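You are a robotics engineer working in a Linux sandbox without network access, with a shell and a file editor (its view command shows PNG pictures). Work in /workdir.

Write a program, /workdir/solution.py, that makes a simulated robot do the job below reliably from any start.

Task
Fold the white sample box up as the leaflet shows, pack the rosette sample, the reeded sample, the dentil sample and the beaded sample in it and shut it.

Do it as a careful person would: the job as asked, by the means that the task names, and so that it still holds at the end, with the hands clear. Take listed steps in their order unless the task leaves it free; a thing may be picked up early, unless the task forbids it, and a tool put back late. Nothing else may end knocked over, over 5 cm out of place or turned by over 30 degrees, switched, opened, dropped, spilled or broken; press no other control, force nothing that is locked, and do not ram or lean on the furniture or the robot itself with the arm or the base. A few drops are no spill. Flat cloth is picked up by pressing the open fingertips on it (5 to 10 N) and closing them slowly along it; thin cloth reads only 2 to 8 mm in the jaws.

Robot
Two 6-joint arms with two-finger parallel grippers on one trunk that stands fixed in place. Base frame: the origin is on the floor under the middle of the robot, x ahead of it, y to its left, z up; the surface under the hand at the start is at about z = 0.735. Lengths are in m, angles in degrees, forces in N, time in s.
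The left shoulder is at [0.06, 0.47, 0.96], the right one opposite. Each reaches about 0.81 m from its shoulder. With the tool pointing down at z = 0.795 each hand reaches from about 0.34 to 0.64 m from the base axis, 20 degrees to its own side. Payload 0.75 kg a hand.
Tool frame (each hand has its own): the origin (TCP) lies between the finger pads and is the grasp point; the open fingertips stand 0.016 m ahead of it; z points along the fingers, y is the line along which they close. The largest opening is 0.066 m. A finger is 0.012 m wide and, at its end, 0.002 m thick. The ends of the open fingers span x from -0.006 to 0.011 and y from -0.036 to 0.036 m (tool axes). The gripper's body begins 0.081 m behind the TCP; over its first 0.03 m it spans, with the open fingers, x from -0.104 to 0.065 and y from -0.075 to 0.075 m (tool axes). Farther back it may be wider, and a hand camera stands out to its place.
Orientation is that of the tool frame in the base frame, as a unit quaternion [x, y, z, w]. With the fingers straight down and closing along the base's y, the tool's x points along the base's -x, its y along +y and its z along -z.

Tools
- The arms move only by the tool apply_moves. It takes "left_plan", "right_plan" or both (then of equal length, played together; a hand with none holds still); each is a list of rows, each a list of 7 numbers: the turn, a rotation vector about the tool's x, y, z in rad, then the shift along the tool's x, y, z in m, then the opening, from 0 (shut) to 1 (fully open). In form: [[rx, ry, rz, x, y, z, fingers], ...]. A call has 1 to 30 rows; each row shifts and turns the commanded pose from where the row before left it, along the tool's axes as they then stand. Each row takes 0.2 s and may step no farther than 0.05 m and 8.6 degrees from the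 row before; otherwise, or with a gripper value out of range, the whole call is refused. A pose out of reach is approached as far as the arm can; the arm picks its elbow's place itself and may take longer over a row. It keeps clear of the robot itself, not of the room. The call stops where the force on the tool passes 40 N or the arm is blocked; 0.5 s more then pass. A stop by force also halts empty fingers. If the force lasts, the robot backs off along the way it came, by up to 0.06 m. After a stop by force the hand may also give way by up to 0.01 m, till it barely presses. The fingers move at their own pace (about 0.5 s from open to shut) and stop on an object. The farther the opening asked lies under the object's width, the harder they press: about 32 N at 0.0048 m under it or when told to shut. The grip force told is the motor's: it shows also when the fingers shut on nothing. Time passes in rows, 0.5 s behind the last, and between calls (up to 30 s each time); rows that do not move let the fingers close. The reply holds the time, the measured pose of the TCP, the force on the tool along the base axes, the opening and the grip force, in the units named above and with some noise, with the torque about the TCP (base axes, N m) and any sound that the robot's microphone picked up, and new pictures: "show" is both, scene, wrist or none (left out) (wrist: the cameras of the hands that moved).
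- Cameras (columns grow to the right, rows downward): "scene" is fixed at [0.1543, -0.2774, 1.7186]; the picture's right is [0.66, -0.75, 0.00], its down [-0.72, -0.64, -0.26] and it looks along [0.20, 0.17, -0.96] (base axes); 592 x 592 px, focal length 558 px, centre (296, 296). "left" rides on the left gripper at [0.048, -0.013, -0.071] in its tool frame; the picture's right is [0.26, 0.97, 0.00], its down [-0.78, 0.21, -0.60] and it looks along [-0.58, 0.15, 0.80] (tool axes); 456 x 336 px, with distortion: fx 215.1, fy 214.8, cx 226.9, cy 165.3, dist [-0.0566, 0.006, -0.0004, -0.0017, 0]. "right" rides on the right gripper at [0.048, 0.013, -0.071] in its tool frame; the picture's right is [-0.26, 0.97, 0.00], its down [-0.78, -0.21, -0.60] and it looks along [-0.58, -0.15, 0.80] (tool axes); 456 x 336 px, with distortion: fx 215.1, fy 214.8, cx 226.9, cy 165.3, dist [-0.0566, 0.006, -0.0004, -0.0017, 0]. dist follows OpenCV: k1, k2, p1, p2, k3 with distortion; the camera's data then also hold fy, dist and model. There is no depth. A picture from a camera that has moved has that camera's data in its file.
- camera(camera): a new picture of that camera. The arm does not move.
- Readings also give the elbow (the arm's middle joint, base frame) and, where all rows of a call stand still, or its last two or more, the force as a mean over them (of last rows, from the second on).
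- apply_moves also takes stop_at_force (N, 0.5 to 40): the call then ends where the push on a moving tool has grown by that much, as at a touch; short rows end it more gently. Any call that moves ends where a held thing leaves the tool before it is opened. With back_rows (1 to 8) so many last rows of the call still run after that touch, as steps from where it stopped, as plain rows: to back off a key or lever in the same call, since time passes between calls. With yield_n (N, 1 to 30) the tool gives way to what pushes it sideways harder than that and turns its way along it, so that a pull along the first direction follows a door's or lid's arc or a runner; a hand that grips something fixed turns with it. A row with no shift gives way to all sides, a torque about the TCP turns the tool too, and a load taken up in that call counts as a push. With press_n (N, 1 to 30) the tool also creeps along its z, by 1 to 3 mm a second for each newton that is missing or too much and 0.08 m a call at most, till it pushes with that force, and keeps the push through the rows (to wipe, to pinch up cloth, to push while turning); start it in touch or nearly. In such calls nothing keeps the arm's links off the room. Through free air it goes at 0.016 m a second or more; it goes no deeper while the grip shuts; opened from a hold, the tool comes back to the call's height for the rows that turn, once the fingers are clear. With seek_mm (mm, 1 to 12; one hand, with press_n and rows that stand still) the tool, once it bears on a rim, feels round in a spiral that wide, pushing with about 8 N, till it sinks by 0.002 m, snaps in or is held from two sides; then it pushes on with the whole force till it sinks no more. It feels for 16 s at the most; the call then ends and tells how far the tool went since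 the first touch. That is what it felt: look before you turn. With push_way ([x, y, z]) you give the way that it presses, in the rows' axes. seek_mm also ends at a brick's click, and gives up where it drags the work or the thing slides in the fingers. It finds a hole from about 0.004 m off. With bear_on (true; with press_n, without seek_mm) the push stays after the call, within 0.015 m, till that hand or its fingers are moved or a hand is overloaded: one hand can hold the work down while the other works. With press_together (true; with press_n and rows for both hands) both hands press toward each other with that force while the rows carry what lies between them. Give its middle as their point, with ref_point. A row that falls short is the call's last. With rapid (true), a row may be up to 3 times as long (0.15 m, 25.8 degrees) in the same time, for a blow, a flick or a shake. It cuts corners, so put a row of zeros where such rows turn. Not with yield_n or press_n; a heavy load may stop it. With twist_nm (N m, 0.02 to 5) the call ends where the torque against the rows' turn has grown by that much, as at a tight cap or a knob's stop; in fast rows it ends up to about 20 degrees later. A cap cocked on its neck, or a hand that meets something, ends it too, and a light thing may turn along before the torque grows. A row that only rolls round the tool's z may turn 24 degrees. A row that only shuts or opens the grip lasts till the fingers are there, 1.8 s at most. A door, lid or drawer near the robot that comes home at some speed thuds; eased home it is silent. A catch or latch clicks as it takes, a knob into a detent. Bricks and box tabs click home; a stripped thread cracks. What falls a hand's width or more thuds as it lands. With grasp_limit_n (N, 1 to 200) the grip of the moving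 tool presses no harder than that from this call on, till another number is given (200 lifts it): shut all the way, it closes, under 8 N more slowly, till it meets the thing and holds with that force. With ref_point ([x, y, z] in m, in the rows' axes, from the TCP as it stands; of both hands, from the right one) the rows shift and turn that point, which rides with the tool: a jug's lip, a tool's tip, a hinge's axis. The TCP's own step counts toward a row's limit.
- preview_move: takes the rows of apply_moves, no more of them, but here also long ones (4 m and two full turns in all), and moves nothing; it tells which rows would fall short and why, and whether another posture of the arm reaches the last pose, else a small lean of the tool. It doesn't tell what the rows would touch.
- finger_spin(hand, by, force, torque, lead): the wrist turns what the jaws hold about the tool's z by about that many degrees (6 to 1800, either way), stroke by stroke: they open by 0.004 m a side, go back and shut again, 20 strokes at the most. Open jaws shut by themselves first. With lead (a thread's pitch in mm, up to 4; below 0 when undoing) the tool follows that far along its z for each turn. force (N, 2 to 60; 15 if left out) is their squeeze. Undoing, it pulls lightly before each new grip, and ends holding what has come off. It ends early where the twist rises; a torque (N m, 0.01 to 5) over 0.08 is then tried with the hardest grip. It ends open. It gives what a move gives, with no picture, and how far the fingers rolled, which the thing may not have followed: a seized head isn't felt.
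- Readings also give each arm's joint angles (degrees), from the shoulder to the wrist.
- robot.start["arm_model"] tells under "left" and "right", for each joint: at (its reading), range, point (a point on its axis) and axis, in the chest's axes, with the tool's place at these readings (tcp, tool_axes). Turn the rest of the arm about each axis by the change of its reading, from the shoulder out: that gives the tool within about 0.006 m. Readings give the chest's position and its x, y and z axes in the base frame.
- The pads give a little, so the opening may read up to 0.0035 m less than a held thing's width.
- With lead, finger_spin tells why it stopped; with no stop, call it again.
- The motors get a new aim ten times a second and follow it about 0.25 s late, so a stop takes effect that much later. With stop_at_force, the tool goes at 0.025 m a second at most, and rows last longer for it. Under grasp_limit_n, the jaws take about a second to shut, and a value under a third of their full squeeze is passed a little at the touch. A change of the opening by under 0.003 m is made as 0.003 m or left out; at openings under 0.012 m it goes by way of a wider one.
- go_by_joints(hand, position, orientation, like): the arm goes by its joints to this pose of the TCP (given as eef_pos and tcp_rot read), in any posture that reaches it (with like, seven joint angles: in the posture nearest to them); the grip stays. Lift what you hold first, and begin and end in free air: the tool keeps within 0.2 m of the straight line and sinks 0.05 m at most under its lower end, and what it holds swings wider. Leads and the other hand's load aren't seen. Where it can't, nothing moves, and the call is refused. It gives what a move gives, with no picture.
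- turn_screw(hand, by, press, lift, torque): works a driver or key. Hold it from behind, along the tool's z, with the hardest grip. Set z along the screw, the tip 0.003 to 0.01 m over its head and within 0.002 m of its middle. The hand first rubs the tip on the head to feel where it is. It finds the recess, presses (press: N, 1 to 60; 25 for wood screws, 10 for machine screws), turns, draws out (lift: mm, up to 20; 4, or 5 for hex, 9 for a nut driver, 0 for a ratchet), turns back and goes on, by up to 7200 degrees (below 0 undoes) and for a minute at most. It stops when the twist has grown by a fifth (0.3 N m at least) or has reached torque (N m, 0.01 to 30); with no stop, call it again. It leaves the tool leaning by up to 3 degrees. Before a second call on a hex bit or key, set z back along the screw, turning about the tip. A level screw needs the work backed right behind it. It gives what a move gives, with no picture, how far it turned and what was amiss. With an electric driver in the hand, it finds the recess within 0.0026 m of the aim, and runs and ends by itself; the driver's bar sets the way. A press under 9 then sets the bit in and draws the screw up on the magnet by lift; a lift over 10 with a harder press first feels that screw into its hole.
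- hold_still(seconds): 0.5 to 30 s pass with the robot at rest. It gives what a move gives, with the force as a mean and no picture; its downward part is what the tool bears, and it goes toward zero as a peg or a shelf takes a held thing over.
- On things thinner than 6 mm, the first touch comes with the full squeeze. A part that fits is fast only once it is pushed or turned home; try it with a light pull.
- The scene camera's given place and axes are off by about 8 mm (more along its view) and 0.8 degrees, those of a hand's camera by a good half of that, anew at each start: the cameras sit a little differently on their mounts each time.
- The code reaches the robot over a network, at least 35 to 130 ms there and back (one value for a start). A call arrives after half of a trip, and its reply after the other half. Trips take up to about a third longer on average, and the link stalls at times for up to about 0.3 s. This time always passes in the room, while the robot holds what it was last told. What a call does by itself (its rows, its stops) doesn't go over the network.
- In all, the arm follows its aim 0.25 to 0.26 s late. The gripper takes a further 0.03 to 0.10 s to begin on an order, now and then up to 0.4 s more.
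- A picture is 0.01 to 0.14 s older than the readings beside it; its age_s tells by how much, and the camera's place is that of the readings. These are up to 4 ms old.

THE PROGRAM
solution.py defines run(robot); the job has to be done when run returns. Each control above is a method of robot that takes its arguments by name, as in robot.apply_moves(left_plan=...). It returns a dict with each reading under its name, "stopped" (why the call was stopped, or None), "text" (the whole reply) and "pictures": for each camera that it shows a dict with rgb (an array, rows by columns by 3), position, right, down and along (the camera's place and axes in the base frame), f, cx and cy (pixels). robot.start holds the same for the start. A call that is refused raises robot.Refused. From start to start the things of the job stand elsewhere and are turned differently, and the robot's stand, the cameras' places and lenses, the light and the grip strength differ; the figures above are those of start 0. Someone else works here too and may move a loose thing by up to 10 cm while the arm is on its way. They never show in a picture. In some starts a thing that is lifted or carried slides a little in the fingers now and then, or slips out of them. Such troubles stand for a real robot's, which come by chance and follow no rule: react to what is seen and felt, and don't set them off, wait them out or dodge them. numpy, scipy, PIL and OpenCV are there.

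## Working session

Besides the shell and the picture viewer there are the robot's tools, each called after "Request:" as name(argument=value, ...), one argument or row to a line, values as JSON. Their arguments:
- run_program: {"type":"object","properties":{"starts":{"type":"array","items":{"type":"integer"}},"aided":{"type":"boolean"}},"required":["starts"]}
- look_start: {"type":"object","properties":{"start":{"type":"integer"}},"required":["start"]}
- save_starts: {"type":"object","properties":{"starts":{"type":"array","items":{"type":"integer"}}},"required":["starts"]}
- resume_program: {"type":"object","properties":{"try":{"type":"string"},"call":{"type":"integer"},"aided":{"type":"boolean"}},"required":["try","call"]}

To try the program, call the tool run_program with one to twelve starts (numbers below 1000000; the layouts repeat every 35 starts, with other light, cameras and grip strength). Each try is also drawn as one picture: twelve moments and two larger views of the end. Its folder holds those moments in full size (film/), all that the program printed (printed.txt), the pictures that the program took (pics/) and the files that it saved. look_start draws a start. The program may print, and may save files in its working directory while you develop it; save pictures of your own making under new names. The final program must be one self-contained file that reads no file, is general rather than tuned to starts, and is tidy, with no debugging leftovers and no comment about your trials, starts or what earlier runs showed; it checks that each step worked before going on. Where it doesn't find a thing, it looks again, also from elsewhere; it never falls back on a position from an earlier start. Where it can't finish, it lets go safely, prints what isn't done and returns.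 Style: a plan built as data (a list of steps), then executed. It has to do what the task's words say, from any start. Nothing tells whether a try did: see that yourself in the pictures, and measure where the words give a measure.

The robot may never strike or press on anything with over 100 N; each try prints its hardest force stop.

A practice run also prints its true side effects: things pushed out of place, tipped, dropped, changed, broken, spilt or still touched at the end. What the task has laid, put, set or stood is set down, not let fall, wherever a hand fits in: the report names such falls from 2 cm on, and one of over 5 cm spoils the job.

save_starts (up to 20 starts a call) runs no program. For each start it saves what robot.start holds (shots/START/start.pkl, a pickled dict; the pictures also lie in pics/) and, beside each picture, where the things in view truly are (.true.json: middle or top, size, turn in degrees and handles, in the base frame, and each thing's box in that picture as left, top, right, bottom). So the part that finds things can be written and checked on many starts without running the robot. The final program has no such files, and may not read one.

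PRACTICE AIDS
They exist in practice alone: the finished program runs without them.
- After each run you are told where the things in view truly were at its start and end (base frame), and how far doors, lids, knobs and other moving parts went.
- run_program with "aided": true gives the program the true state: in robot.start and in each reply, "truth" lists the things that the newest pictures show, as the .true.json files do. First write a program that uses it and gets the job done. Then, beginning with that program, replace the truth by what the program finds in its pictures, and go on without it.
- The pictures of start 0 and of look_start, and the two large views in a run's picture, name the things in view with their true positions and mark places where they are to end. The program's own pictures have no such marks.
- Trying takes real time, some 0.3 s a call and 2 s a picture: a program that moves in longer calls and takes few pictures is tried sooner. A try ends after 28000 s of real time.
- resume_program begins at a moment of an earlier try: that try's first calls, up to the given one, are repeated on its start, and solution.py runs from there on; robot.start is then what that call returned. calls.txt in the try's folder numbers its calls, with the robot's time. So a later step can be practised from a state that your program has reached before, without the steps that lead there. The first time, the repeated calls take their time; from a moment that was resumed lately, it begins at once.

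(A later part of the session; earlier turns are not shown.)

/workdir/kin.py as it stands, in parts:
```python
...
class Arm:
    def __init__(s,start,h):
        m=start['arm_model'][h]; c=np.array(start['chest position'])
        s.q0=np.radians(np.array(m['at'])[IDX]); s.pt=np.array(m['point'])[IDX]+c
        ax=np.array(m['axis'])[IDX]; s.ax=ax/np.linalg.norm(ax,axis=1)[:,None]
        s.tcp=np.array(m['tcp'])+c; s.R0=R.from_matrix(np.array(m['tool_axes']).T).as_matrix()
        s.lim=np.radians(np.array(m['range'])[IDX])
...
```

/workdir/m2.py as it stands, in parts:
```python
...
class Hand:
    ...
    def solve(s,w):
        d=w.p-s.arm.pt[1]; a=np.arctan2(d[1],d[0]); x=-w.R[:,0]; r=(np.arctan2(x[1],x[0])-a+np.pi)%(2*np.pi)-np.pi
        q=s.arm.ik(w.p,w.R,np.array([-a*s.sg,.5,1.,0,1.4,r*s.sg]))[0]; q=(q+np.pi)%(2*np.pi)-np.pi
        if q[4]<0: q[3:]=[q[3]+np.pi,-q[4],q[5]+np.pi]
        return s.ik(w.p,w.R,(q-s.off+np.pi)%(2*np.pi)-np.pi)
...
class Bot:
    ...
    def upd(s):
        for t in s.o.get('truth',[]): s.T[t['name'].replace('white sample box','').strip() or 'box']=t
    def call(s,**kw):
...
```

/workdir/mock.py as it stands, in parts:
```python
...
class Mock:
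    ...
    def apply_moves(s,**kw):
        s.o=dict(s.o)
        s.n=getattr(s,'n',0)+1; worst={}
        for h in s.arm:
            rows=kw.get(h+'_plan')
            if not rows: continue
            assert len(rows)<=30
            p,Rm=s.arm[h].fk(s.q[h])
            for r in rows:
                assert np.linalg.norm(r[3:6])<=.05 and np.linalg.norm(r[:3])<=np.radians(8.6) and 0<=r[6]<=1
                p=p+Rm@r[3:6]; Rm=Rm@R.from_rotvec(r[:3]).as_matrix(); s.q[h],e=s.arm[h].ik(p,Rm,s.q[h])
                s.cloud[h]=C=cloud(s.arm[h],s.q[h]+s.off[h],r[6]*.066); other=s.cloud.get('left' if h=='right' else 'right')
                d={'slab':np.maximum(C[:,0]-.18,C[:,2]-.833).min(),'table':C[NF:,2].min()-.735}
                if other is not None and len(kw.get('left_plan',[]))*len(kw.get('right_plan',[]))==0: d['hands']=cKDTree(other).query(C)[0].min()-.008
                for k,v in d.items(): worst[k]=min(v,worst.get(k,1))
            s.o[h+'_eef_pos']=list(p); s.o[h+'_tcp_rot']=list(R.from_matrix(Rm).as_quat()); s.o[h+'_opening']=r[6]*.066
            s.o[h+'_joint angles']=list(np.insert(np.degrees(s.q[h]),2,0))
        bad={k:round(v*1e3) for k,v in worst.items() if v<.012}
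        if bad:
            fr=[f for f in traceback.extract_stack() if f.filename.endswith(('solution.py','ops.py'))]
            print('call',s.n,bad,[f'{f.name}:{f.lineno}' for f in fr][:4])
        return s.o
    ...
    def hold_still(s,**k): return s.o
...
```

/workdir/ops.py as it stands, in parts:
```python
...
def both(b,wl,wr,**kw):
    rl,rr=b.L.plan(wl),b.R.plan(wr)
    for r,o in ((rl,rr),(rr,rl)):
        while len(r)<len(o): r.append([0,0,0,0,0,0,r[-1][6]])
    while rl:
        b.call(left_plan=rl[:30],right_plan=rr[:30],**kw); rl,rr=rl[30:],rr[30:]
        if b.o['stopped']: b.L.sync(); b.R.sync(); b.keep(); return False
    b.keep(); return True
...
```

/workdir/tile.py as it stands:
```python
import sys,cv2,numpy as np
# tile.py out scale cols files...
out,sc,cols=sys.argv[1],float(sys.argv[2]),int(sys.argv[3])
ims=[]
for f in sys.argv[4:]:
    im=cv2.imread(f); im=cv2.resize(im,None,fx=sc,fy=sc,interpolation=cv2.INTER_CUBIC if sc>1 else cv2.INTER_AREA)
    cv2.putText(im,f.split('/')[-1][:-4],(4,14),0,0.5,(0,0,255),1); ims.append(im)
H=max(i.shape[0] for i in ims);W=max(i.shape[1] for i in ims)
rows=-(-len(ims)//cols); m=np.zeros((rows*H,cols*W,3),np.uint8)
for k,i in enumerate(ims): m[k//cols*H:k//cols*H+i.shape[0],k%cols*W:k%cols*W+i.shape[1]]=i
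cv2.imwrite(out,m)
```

View /workdir/v/all_right.png

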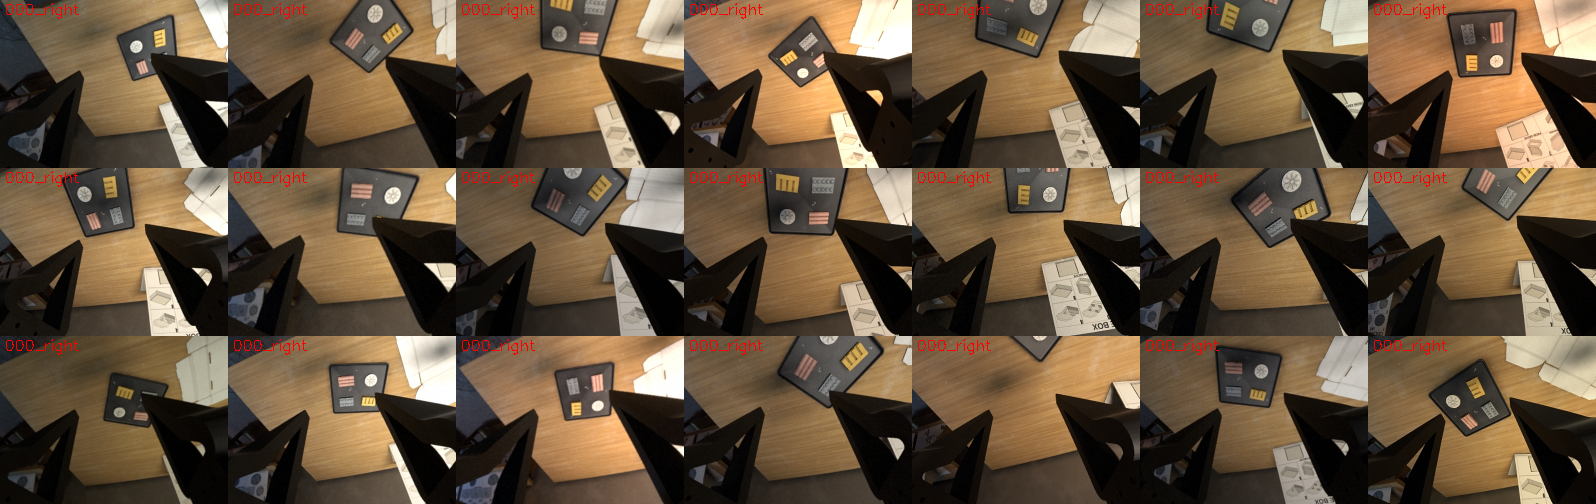

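```bash
cd /workdir; ls runs/035_start12/pics runs/023_start12/pics runs/022_start12/pics runs/032_start12/pics| grep png; python3 tile.py v/a.png 1.2 3 runs/035_start12/pics/*right.png runs/023_start12/pics/*right.png
```

```text
246_right.png
251_right.png
259_right.png
327_scene.png
343_scene.png
356_scene.png
348_scene.png
364_right.png
383_scene.png
```

View /workdir/v/a.png

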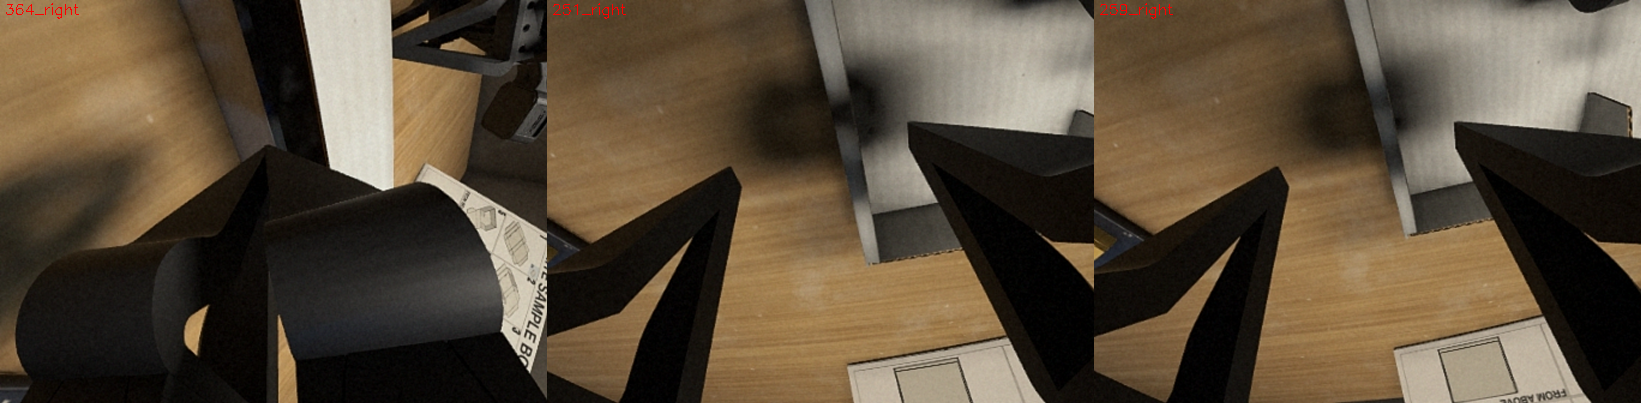

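```bash
cd /workdir; mkdir -p src; cat > src/a_base.py <<'E'
"""Fold the white sample box as the leaflet shows, pack the four samples in it and shut it.

Lengths are in metres, angles in degrees (joint vectors in radians), forces in newtons.
The box's own frame has its origin under the middle of its base, u to its right, v toward the lid
and z up. Every hinge's angle is 0 in the flat blank and 90 in the finished box.
"""
import re
from collections import namedtuple
from dataclasses import dataclass, field, replace

import cv2
import numpy as np
from scipy import ndimage
from scipy.optimize import least_squares
from scipy.spatial import cKDTree
from scipy.spatial.transform import Rotation

TABLE = 0.735
CARD = 0.003
WALL_TOP = 0.0502
WIDEST = 0.066
UP = np.array([0.0, 0.0, 1.0])


class Trouble(Exception):
    """Something did not go as it should; the step may be tried again."""


# ---------------------------------------------------------------------------------- geometry

def wrap(angle):
    return (angle + 180) % 360 - 180


def arrow(angle):
    """Unit vector in a plane."""
    return np.array([np.cos(np.radians(angle)), np.sin(np.radians(angle))])


def heading(azimuth):
    """Level unit vector."""
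    return np.append(arrow(azimuth), 0)


def spin(axis, radians):
    """Rotation matrix about a unit axis."""
    x, y, z = axis
    k = np.array([[0, -z, y], [z, 0, -x], [-y, x, 0]])
    return np.eye(3) + np.sin(radians) * k + (1 - np.cos(radians)) * k @ k


def yawed(angle):
    return spin(UP, np.radians(angle))


def rotvec(matrix):
    return Rotation.from_matrix(matrix).as_rotvec()


def turned(vector):
    return Rotation.from_rotvec(vector).as_matrix()


def steps(start, end, count):
    """Even steps from start (left out) to end."""
    return np.linspace(start, end, max(1, int(count)) + 1)[1:]


def tool(jaw, lean=0.0, toward=None):
    """Axes of a tool that points down, closes along azimuth jaw and leans toward an azimuth."""
    toward = jaw if toward is None else toward
    tilt = spin(heading(toward + 90), np.radians(lean))
    return tilt @ yawed(jaw - 90) @ np.diag([-1.0, 1.0, -1.0])


def outer_finger(azimuth):
    """Which finger (+1 or -1) of a leaning() tool stands toward the azimuth."""
    return 1 if abs(wrap(azimuth - 90)) <= 90 else -1


def leaning(azimuth, lean):
    """Axes of a tool that closes along an azimuth and leans toward it, its bracket ahead."""
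    return tool(azimuth if outer_finger(azimuth) > 0 else azimuth + 180, lean, azimuth)


# ------------------------------------------------------------------------------------ motion

JOINTS = [0, 1, 3, 4, 5, 6]                                 # the readings that are real joints
SLACK = np.radians([0.17, 1.03, 0.45, 0.2, 0.3, 0.25])      # lag of each joint from friction
STIFFNESS = np.array([100.0, 140, 200, 40, 80, 20])         # N m per radian
FINGERTIP = np.array([0.0035, 0.0, 0.016])


class Arm:
    """Kinematics of one arm."""

    def __init__(self, start, side):
        model, chest = start["arm_model"][side], np.array(start["chest position"])
        axes = np.array(model["axis"])[JOINTS]
        self.axes = axes / np.linalg.norm(axes, axis=1, keepdims=True)
        self.points = np.array(model["point"])[JOINTS] + chest
        self.rest = np.radians(model["at"])[JOINTS]
        self.limits = np.radians(np.array(model["range"])[JOINTS])
        self.tcp = np.array(model["tcp"]) + chest
        self.tool = Rotation.from_matrix(np.array(model["tool_axes"]).T).as_matrix()

    def forward(self, joints):
        """Place of the TCP, axes of the tool and the Jacobian."""
        turn, shift, axes, points = np.eye(3), np.zeros(3), [], []
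        for axis, point, angle in zip(self.axes, self.points, joints - self.rest):
            axes.append(turn @ axis)
            points.append(turn @ point + shift)
            own = spin(axis, angle)
            shift, turn = shift + turn @ (point - own @ point), turn @ own
        place = turn @ self.tcp + shift
        return place, turn @ self.tool, np.hstack([np.cross(axes, place - points), axes]).T

    def inverse(self, place, axes, joints):
        """Joints near the given ones that reach a pose."""
        for _ in range(40):
            at, frame, jacobian = self.forward(joints)
            error = np.append(place - at, rotvec(axes @ frame.T))
            if np.abs(error).max() < 1e-5:
                return joints
            step = np.linalg.solve(jacobian.T @ jacobian + 1e-6 * np.eye(6), jacobian.T @ error)
            joints = joints + step / max(1, np.abs(step).max() / 0.3)
        raise Trouble("a place is out of reach")

    def margin(self, joints):
        """Degrees left to the nearest joint limit."""
        return np.degrees(min((joints - self.limits[:, 0]).min(), (self.limits[:, 1] - joints).min()))


@dataclass
class Way:
    """Where a fingertip is to be: that of finger +1 or -1, or with 0 the middle between them."""
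    point: np.ndarray
    axes: np.ndarray
    opening: float = 0.0
    finger: int = 0
    force: np.ndarray = field(default_factory=lambda: np.zeros(3))
    rows: int = 0               # rows to get there in; 0 takes as many as the distance asks for
    squeeze: bool = False       # order the jaws shut, though they stand at the opening

    @property
    def tip(self):
        return FINGERTIP + [0, self.finger * self.opening / 2, 0]

    @property
    def tcp(self):
        return self.point - self.axes @ self.tip

    def shifted(self, by, **changes):
        return replace(self, point=self.point + by, **changes)

    def backed(self, distance, **changes):
        """Drawn back along the fingers."""
        return self.shifted(-self.axes[:, 2] * distance, **changes)


class Hand:
    """One arm, moved in true coordinates with its friction, sag and zero errors taken out."""

    def __init__(self, rig, side):
        self.rig, self.side = rig, side
        self.sign = 1 if side == "left" else -1
        self.arm = Arm(rig.reply, side)
        self.zero = np.zeros(6)         # true joint angles less the read ones
        self.mount = np.zeros(6)        # shift and turn of the camera from its told place
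        self.sag, self.sag_count = np.zeros(6), 0
        self.tip, self.order = FINGERTIP, 1.0
        self.parked = False
        self.resync()

    def reading(self, name):
        return self.rig.reply[f"{self.side}_{name}"]

    @property
    def opening(self):
        return self.reading("opening")

    def joints(self):
        """The read joint angles, refined by the finer reading of the TCP."""
        joints = np.radians(self.reading("joint angles"))[JOINTS]
        place, _, jacobian = self.arm.forward(joints)
        linear = jacobian[:3]
        miss = np.array(self.reading("eef_pos")) - place
        return joints + linear.T @ np.linalg.solve(linear @ linear.T + 0.01 * np.eye(3), miss)

    def pose(self, joints):
        return self.arm.forward(joints + self.zero)[:2]

    def fingertip(self, joints=None):
        place, axes = self.pose(self.joints() if joints is None else joints)
        return place + axes @ self.tip

    def aimed(self):
        """The present aim, as a way without force."""
        place, axes = self.pose(self.aim)
        return Way(place + axes @ FINGERTIP, axes, self.order * WIDEST)

    def resync(self):
        """Take the measured pose as the commanded one, as the robot does at a stop."""
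        self.aim = self.joints()
        self.sent = self.arm.forward(self.aim)[:2]
        self.drift, self.extra, self.force = np.zeros(6), np.zeros(6), np.zeros(3)

    def follow(self, place, axes, joints):
        joints = self.arm.inverse(place, axes, joints + self.zero) - self.zero
        if self.arm.margin(joints) < 0:
            raise Trouble("a place lies beyond the joints' limits")
        return joints

    def posture(self, way):
        """Joints that reach a way with the elbow up and the wrist not flipped."""
        reach = way.tcp - self.arm.points[1]
        swing = np.arctan2(reach[1], reach[0])
        roll = np.arctan2(-way.axes[1, 0], -way.axes[0, 0]) - swing
        seed = np.array([-swing * self.sign, 0.5, 1.0, 0, 1.4, roll * self.sign])
        joints = (self.arm.inverse(way.tcp, way.axes, seed) + np.pi) % (2 * np.pi) - np.pi
        if joints[4] < 0:
            joints[3:] = joints[3] + np.pi, -joints[4], joints[5] + np.pi
        return self.follow(way.tcp, way.axes, (joints - self.zero + np.pi) % (2 * np.pi) - np.pi)

    def margin(self, ways):
        """Degrees left to the joints' limits along a path; negative where it can't be followed."""
        try:
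            path = [self.posture(ways[0])]
            for way in ways[1:]:
                path.append(self.follow(way.tcp, way.axes, path[-1]))
        except Trouble:
            return -1.0
        return min(self.arm.margin(joints) for joints in path)

    def rows_to(self, joints, order, force):
        """Rows that bring the joints to an aim and make the fingertip push with a force."""
        self.drift = np.clip(self.drift + (joints - self.aim) / np.radians(0.04), -1, 1)
        self.aim, self.order, self.force, self.parked = joints, order, force, False
        _, axes, jacobian = self.arm.forward(joints)
        torque = jacobian.T @ np.append(force, np.cross(axes @ self.tip, force))
        command = joints + SLACK * self.drift - self.sag + self.extra + torque / STIFFNESS
        (start, frame), self.sent = self.sent, self.arm.forward(command)[:2]
        shift, turn = self.sent[0] - start, rotvec(frame.T @ self.sent[1])
        count = int(max(np.linalg.norm(shift) / 0.049, np.degrees(np.linalg.norm(turn)) / 8.5)) + 1
        return [[*(turn / count).tolist(), *((frame @ turned(turn * i / count)).T @ shift / count).tolist(),
                 float(np.clip(order, 0, 1))] for i in range(count)]

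    def rows_along(self, way, stride=0.02):
        """Rows that take the fingertip straight to a way."""
        self.tip = way.tip
        start, frame = self.fingertip(self.aim), self.pose(self.aim)[1]
        turn, order, force = rotvec(frame.T @ way.axes), self.order, self.force
        count = way.rows or np.ceil(max(np.linalg.norm(way.point - start) / stride,
                                        np.degrees(np.linalg.norm(turn)) / 6))
        rows = []
        for t in steps(0, 1, count):
            axes = frame @ turned(turn * t)
            joints = self.follow(start + (way.point - start) * t - axes @ way.tip, axes, self.aim)
            shut = way.squeeze or not way.opening
            rows += self.rows_to(joints, 0 if shut else order + (way.opening / WIDEST - order) * t,
                                 force + (way.force - force) * t)
        return rows

    def move(self, *ways, stride=0.02, free=False, **options):
        """Go through ways. After a move in free air the arm's sag is measured anew."""
        if free:
            self.extra = np.zeros(6)
        with self.rig.planning(self):
            rows = [row for way in ways for row in self.rows_along(way, stride)]
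        self.rig.play({self: rows}, **options)
        if free:
            self.learn_sag()

    def learn_sag(self):
        error = self.joints() - self.aim
        if self.sag_count < 2 or np.abs(error).max() < np.radians(0.8):
            self.sag_count += 1
            self.sag += error * max(0.3, 1 / self.sag_count)

    def settle(self, within=0.0012, free=True):
        """Nudge the joints till the fingertip is where it should be."""
        for _ in range(3):
            if np.linalg.norm(self.fingertip() - self.fingertip(self.aim)) < within:
                return
            error = self.aim - self.joints()
            off = np.abs(error) > np.radians(0.06)
            if free and np.abs(error).max() < np.radians(0.8):
                self.sag -= error * (off & (np.sign(error) * self.drift > 0.5))
            else:
                self.extra = self.extra + error * off
            self.drift = np.where(off, np.sign(error), self.drift)
            self.rig.play({self: self.rows_to(self.aim, self.order, self.force)})

    def travel(self, way, height=0.11, **options):
        """Draw back to a height over the table, cross over and come down along the fingers."""
        def raised(low):
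            return low.backed(max(0, TABLE + height - low.point[2]) / max(0.5, -low.axes[2, 2]), rows=0)

        self.lift()
        self.extra = np.zeros(6)
        with self.rig.planning(self):
            rows = self.rows_along(raised(self.aimed()), 0.03)
            top, start, order = raised(way), self.aim, self.order
            end = self.posture(top)
            count = max(np.degrees(np.abs(end - start).max()) / 7,
                        np.linalg.norm(top.point - self.fingertip(start)) / 0.035) + 1
            for t in steps(0, 1, count):
                rows += self.rows_to(start + (end - start) * t, order + (way.opening / WIDEST - order) * t,
                                     np.zeros(3))
            rows += self.rows_along(replace(way, rows=0), 0.025)
        self.rig.play({self: rows}, **options)
        self.learn_sag()

    def approach(self, way, over=0.03, **options):
        """Travel to a way near a surface, slowly at the end, and settle there."""
        self.travel(way.shifted(UP * over), **options)
        self.move(way, stride=0.008, free=True)
        self.settle()

    def press(self, point, axes, force):
        """Set the shut fingertips on a point and bear down on it."""
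        way = Way(point, axes, rows=3)
        self.travel(way.shifted(UP * 0.03))
        self.move(way.shifted(UP * 0.006, rows=0), stride=0.008, free=True)
        self.settle(0.002)
        self.move(way, replace(way, force=-UP * force))

    @property
    def pressing(self):
        return self.force[2] < -4

    def lift(self, height=0.02):
        """Come off what the hand bears on, in one row so as not to drag it."""
        if self.pressing:
            way = self.aimed()
            outward = (way.point - self.arm.points[1]) * [1, 1, 0]
            self.move(way.shifted(UP * height + outward / np.linalg.norm(outward) * 0.006, rows=1))

    def park(self, height=0.11):
        if not self.parked:
            self.travel(Way(np.array([0.34, 0.28 * self.sign, TABLE + 0.19]), tool(90), WIDEST), height)
            self.parked = True


class Rig:
    """The link to the robot, with its latest reply."""

    def __init__(self, robot):
        self.robot, self.reply = robot, robot.start
        self.clicks = 0
        self.left, self.right = Hand(self, "left"), Hand(self, "right")

    def other(self, hand):
        return self.right if hand is self.left else self.left

    @contextmanager
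    def planning(self, *hands):
        """Leave the hands as they were if their rows can't be planned."""
        before = [dict(vars(hand)) for hand in hands]
        try:
            yield
        except Trouble:
            for hand, state in zip(hands, before):
                vars(hand).update(state)
            raise

    def take(self, reply):
        self.reply = reply
        self.clicks += sum(line.count("click") for line in re.findall(r"heard:.*", reply["text"]))

    def wait(self, seconds):
        self.take(self.robot.hold_still(seconds=seconds))

    def play(self, plans, carrying=False, **options):
        """Play rows for one hand or both. Card that slips off the jaws is no reason to stop."""
        total, done = max(len(rows) for rows in plans.values()), 0
        for rows in plans.values():
            rows += [[0.0] * 6 + rows[-1][6:]] * (total - len(rows))
        while done < total:
            part = {f"{hand.side}_plan": rows[done:done + 30] for hand, rows in plans.items()}
            self.take(self.robot.apply_moves(**part, **options))
            done += 30
            if self.reply["stopped"]:
                for hand in (self.left, self.right):
                    hand.resync()
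                for hand, rows in plans.items():
                    row = int((re.findall(r"row (\d+)", self.reply["stopped"]) or [1])[0])
                    hand.order = part[f"{hand.side}_plan"][row - 1][6]
                raise (Slipped if "held thing" in self.reply["stopped"] else Trouble)(self.reply["stopped"])

    def together(self, left_ways, right_ways):
        with self.planning(self.left, self.right):
            plans = {hand: [row for way in ways for row in hand.rows_along(way)]
                     for hand, ways in ((self.left, left_ways), (self.right, right_ways))}
        self.play(plans)
E
python3 - <<'E'
import re
s=open('/workdir/src/a_base.py').read()
s=s.replace("from collections import namedtuple\n","from collections import namedtuple\nfrom contextlib import contextmanager, suppress\n")
s=s.replace('''the step may be tried again."""
''','''the step may be tried again."""


class Slipped(Trouble):
    """What the jaws held has left them."""
''',1)
s=s.replace('''    def play(self, plans, carrying=False, **options):
        """Play rows for one hand or both. Card that slips off the jaws is no reason to stop."""''','''    def play(self, plans, **options):
        """Play rows for one hand or both; a stop raises Trouble."""''')
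s=s.replace('''                for hand, rows in plans.items():
                    row = int((re.findall(r"row (\\d+)", self.reply["stopped"]) or [1])[0])
                    hand.order''','''                row = int((re.findall(r"row (\\d+)", self.reply["stopped"]) or [1])[0])
                for hand in plans:
                    hand.order''')
open('/workdir/src/a_base.py','w').write(s)
import json,glob
zs=set()
for k in range(35):
    for t in json.load(open(f'/workdir/shots/{k}/pics/000_left.true.json'))['things']:
        if t['name']=='white sample box': zs.add((tuple(t['foot_top_z']),tuple(t['size'])))
print(zs)
S={}
for f in glob.glob('/workdir/shots/*/pics/*.true.json'):
    for t in json.load(open(f))['things']:
        if 'box' not in t['name']: S.setdefault(t['name'],set()).add((tuple(t['size']),tuple(t['foot_top_z'])))
print(S)
E
grep -h "heard\|STOP" runs/02[0-3]*/log.txt | cut -c1-200 | head -5; grep -o "heard.\{0,80\}" -r runs/023_start12/log.txt | head -3
```

```text
{((0.735, 0.738), (0.183, 0.143, 0.003))}
{'rosette sample': {((0.044, 0.044, 0.017), (0.739, 0.756))}, 'reeded sample': {((0.056, 0.036, 0.018), (0.739, 0.757))}, 'dentil sample': {((0.056, 0.036, 0.018), (0.739, 0.757))}, 'beaded sample': {((0.056, 0.036, 0.018), (0.739, 0.757))}, 'sample tray': {((0.21, 0.2, 0.012), (0.735, 0.747))}}
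TEXT heard: click, click
STOP stopped in row 4 (right hand): the force on the tool passed its limit at 41 N (the readings are from after the stop); the commanded pose is now the me
heard: click, click
```

```bash
cd /workdir; python3 - <<'E'
import pickle,json,numpy as np,cv2
np.set_printoptions(precision=2,suppress=True,linewidth=200)
S={};crops={}
for k in range(35):
    s=pickle.load(open(f'shots/{k}/start.pkl','rb')); c=s['pictures']['right']; im=cv2.GaussianBlur(c['rgb'].astype(np.float32),(0,0),.8)+2
    r=im[...,2]/im[...,0]; w=(r<.66)&(im[...,0]>70); wood=np.median(im[w],0)
    def add(n,px):
        px=px/wood*[163,124,79]; f=np.c_[np.log(px[:,1]/px[:,0]),np.log(px[:,2]/px[:,0]),px.max(1)/163]
        S.setdefault(n,[]).append(np.percentile(f,[10,50,90],axis=0).T.ravel())
    add('wood',im[w])
    for t in json.load(open(f'shots/{k}/pics/000_right.true.json'))['things']:
        if 'box' not in t or 'white' in t['name']: continue
        l,u,rr,d=t['box']
        if min(l,u)<3 or d>150: continue
        if t['name'].endswith('sample'):
            cx,cy=(l+rr)//2,(u+d)//2; h=int(min(rr-l,d-u)*.25); add(t['name'],im[cy-h:cy+h,cx-h:cx+h].reshape(-1,3))
            crops.setdefault(t['name'],[]).append(cv2.resize(c['rgb'][max(0,cy-35):cy+35,cx-35:cx+35,::-1],(175,175),interpolation=cv2.INTER_CUBIC))
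        elif 'tray' in t['name']:
            cx,cy=(l+rr)//2,(u+d)//2; add('tray',im[cy-4:cy+4,cx-4:cx+4].reshape(-1,3))
for n,v in S.items(): print(n,len(v)); print(np.percentile(v,[0,50,100],axis=0))
n=min(9,min(len(v) for v in crops.values())); cv2.imwrite('v/a.png',np.vstack([np.hstack(v[:n]) for v in crops.values()]))
E
```

```text
wood 35
[[-0.32 -0.28 -0.24 -0.9  -0.78 -0.65  0.59  1.    1.27]
 [-0.3  -0.27 -0.22 -0.84 -0.74 -0.59  0.78  1.    1.35]
 [-0.29 -0.26 -0.18 -0.79 -0.72 -0.47  0.86  1.    1.49]]
rosette sample 25
[[-0.1  -0.09 -0.09 -0.3  -0.28 -0.27  0.74  0.83  0.93]
 [-0.08 -0.08 -0.07 -0.25 -0.24 -0.21  1.24  1.32  1.44]
 [-0.05 -0.03 -0.   -0.19 -0.14 -0.09  1.49  1.68  1.88]]
reeded sample 26
[[-0.39 -0.35 -0.32 -0.67 -0.59 -0.54  0.51  0.68  0.81]
 [-0.36 -0.32 -0.3  -0.6  -0.54 -0.5   1.    1.26  1.4 ]
 [-0.34 -0.25 -0.17 -0.5  -0.44 -0.38  1.32  1.59  1.78]]
dentil sample 25
[[-0.32 -0.29 -0.26 -1.23 -1.03 -0.99  0.21  0.25  0.39]
 [-0.29 -0.25 -0.23 -1.13 -0.98 -0.92  0.96  1.36  1.41]
 [-0.25 -0.2  -0.16 -0.85 -0.8  -0.73  1.29  1.75  1.81]]
beaded sample 24
[[-0.33 -0.26 -0.05 -0.91 -0.78 -0.18  0.17  0.19  0.44]
 [-0.04 -0.03 -0.02 -0.14 -0.13 -0.11  0.77  0.9   0.99]
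 [-0.01  0.02  0.05 -0.05 -0.    0.05  0.86  1.1   1.17]]
tray 2
[[-0.07 -0.05 -0.04 -0.15 -0.14 -0.12  0.34  0.36  0.37]
 [-0.06 -0.05 -0.03 -0.14 -0.12 -0.09  0.41  0.43  0.44]
 [-0.06 -0.04 -0.03 -0.12 -0.1  -0.07  0.48  0.5   0.52]]
```

View /workdir/v/a.png

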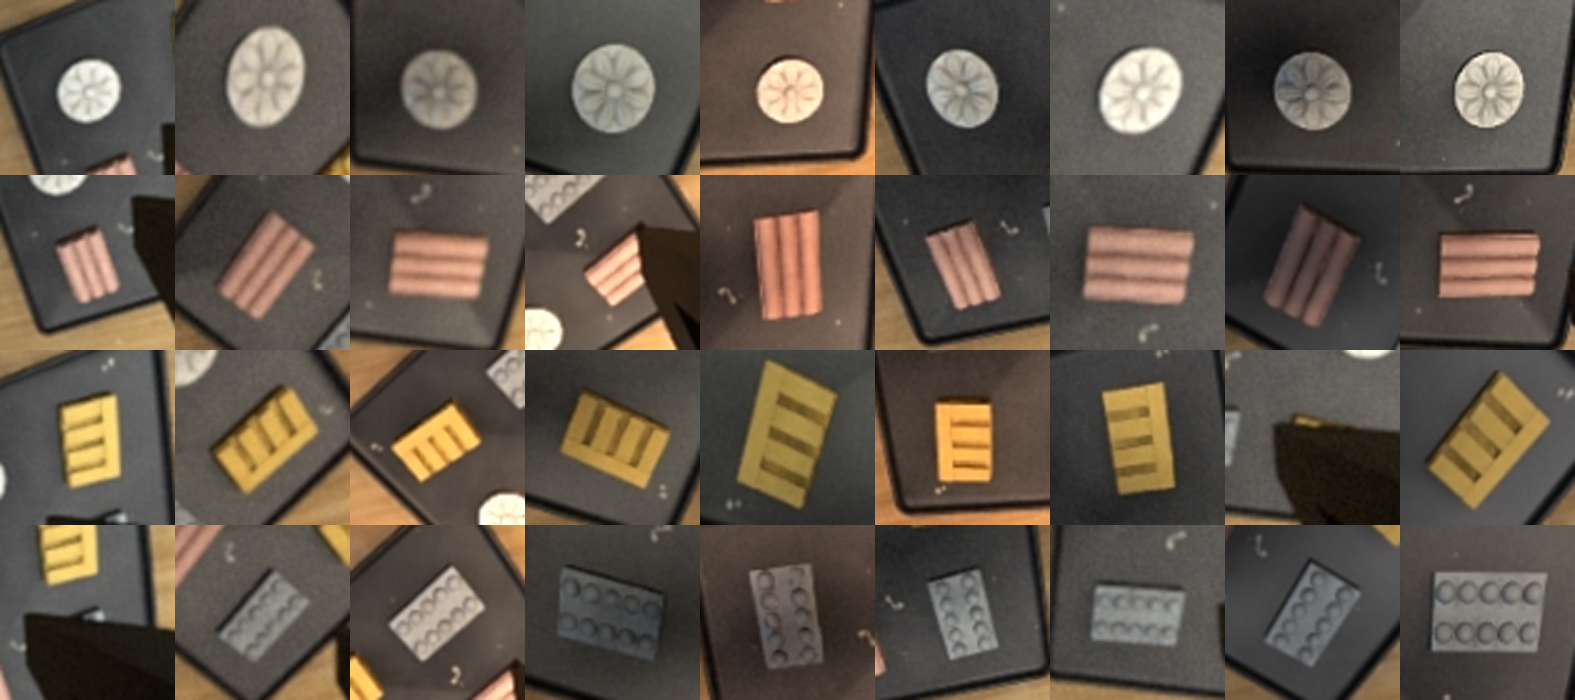

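```bash
cd /workdir; ls; wc -l *.py src/*
```

```text
__pycache__
cal1.pkl
cal1.py
cal2.py
cal3.py
dev.py
fing.py
kin.py
last.sh
m2.py
mock.py
mont.py
mot.py
ops.py
pics
reach.py
rect.py
rect2.py
runs
search.py
shots
solution.py
src
start0
tile.py
v
vis.py
   22 cal1.py
   25 cal2.py
   35 cal3.py
   37 dev.py
   20 fing.py
   31 kin.py
  142 m2.py
   50 mock.py
   12 mont.py
  118 mot.py
  236 ops.py
   34 reach.py
   20 rect.py
   12 rect2.py
   29 search.py
    8 solution.py
   11 tile.py
   61 vis.py
  400 src/a_base.py
 1303 total
```

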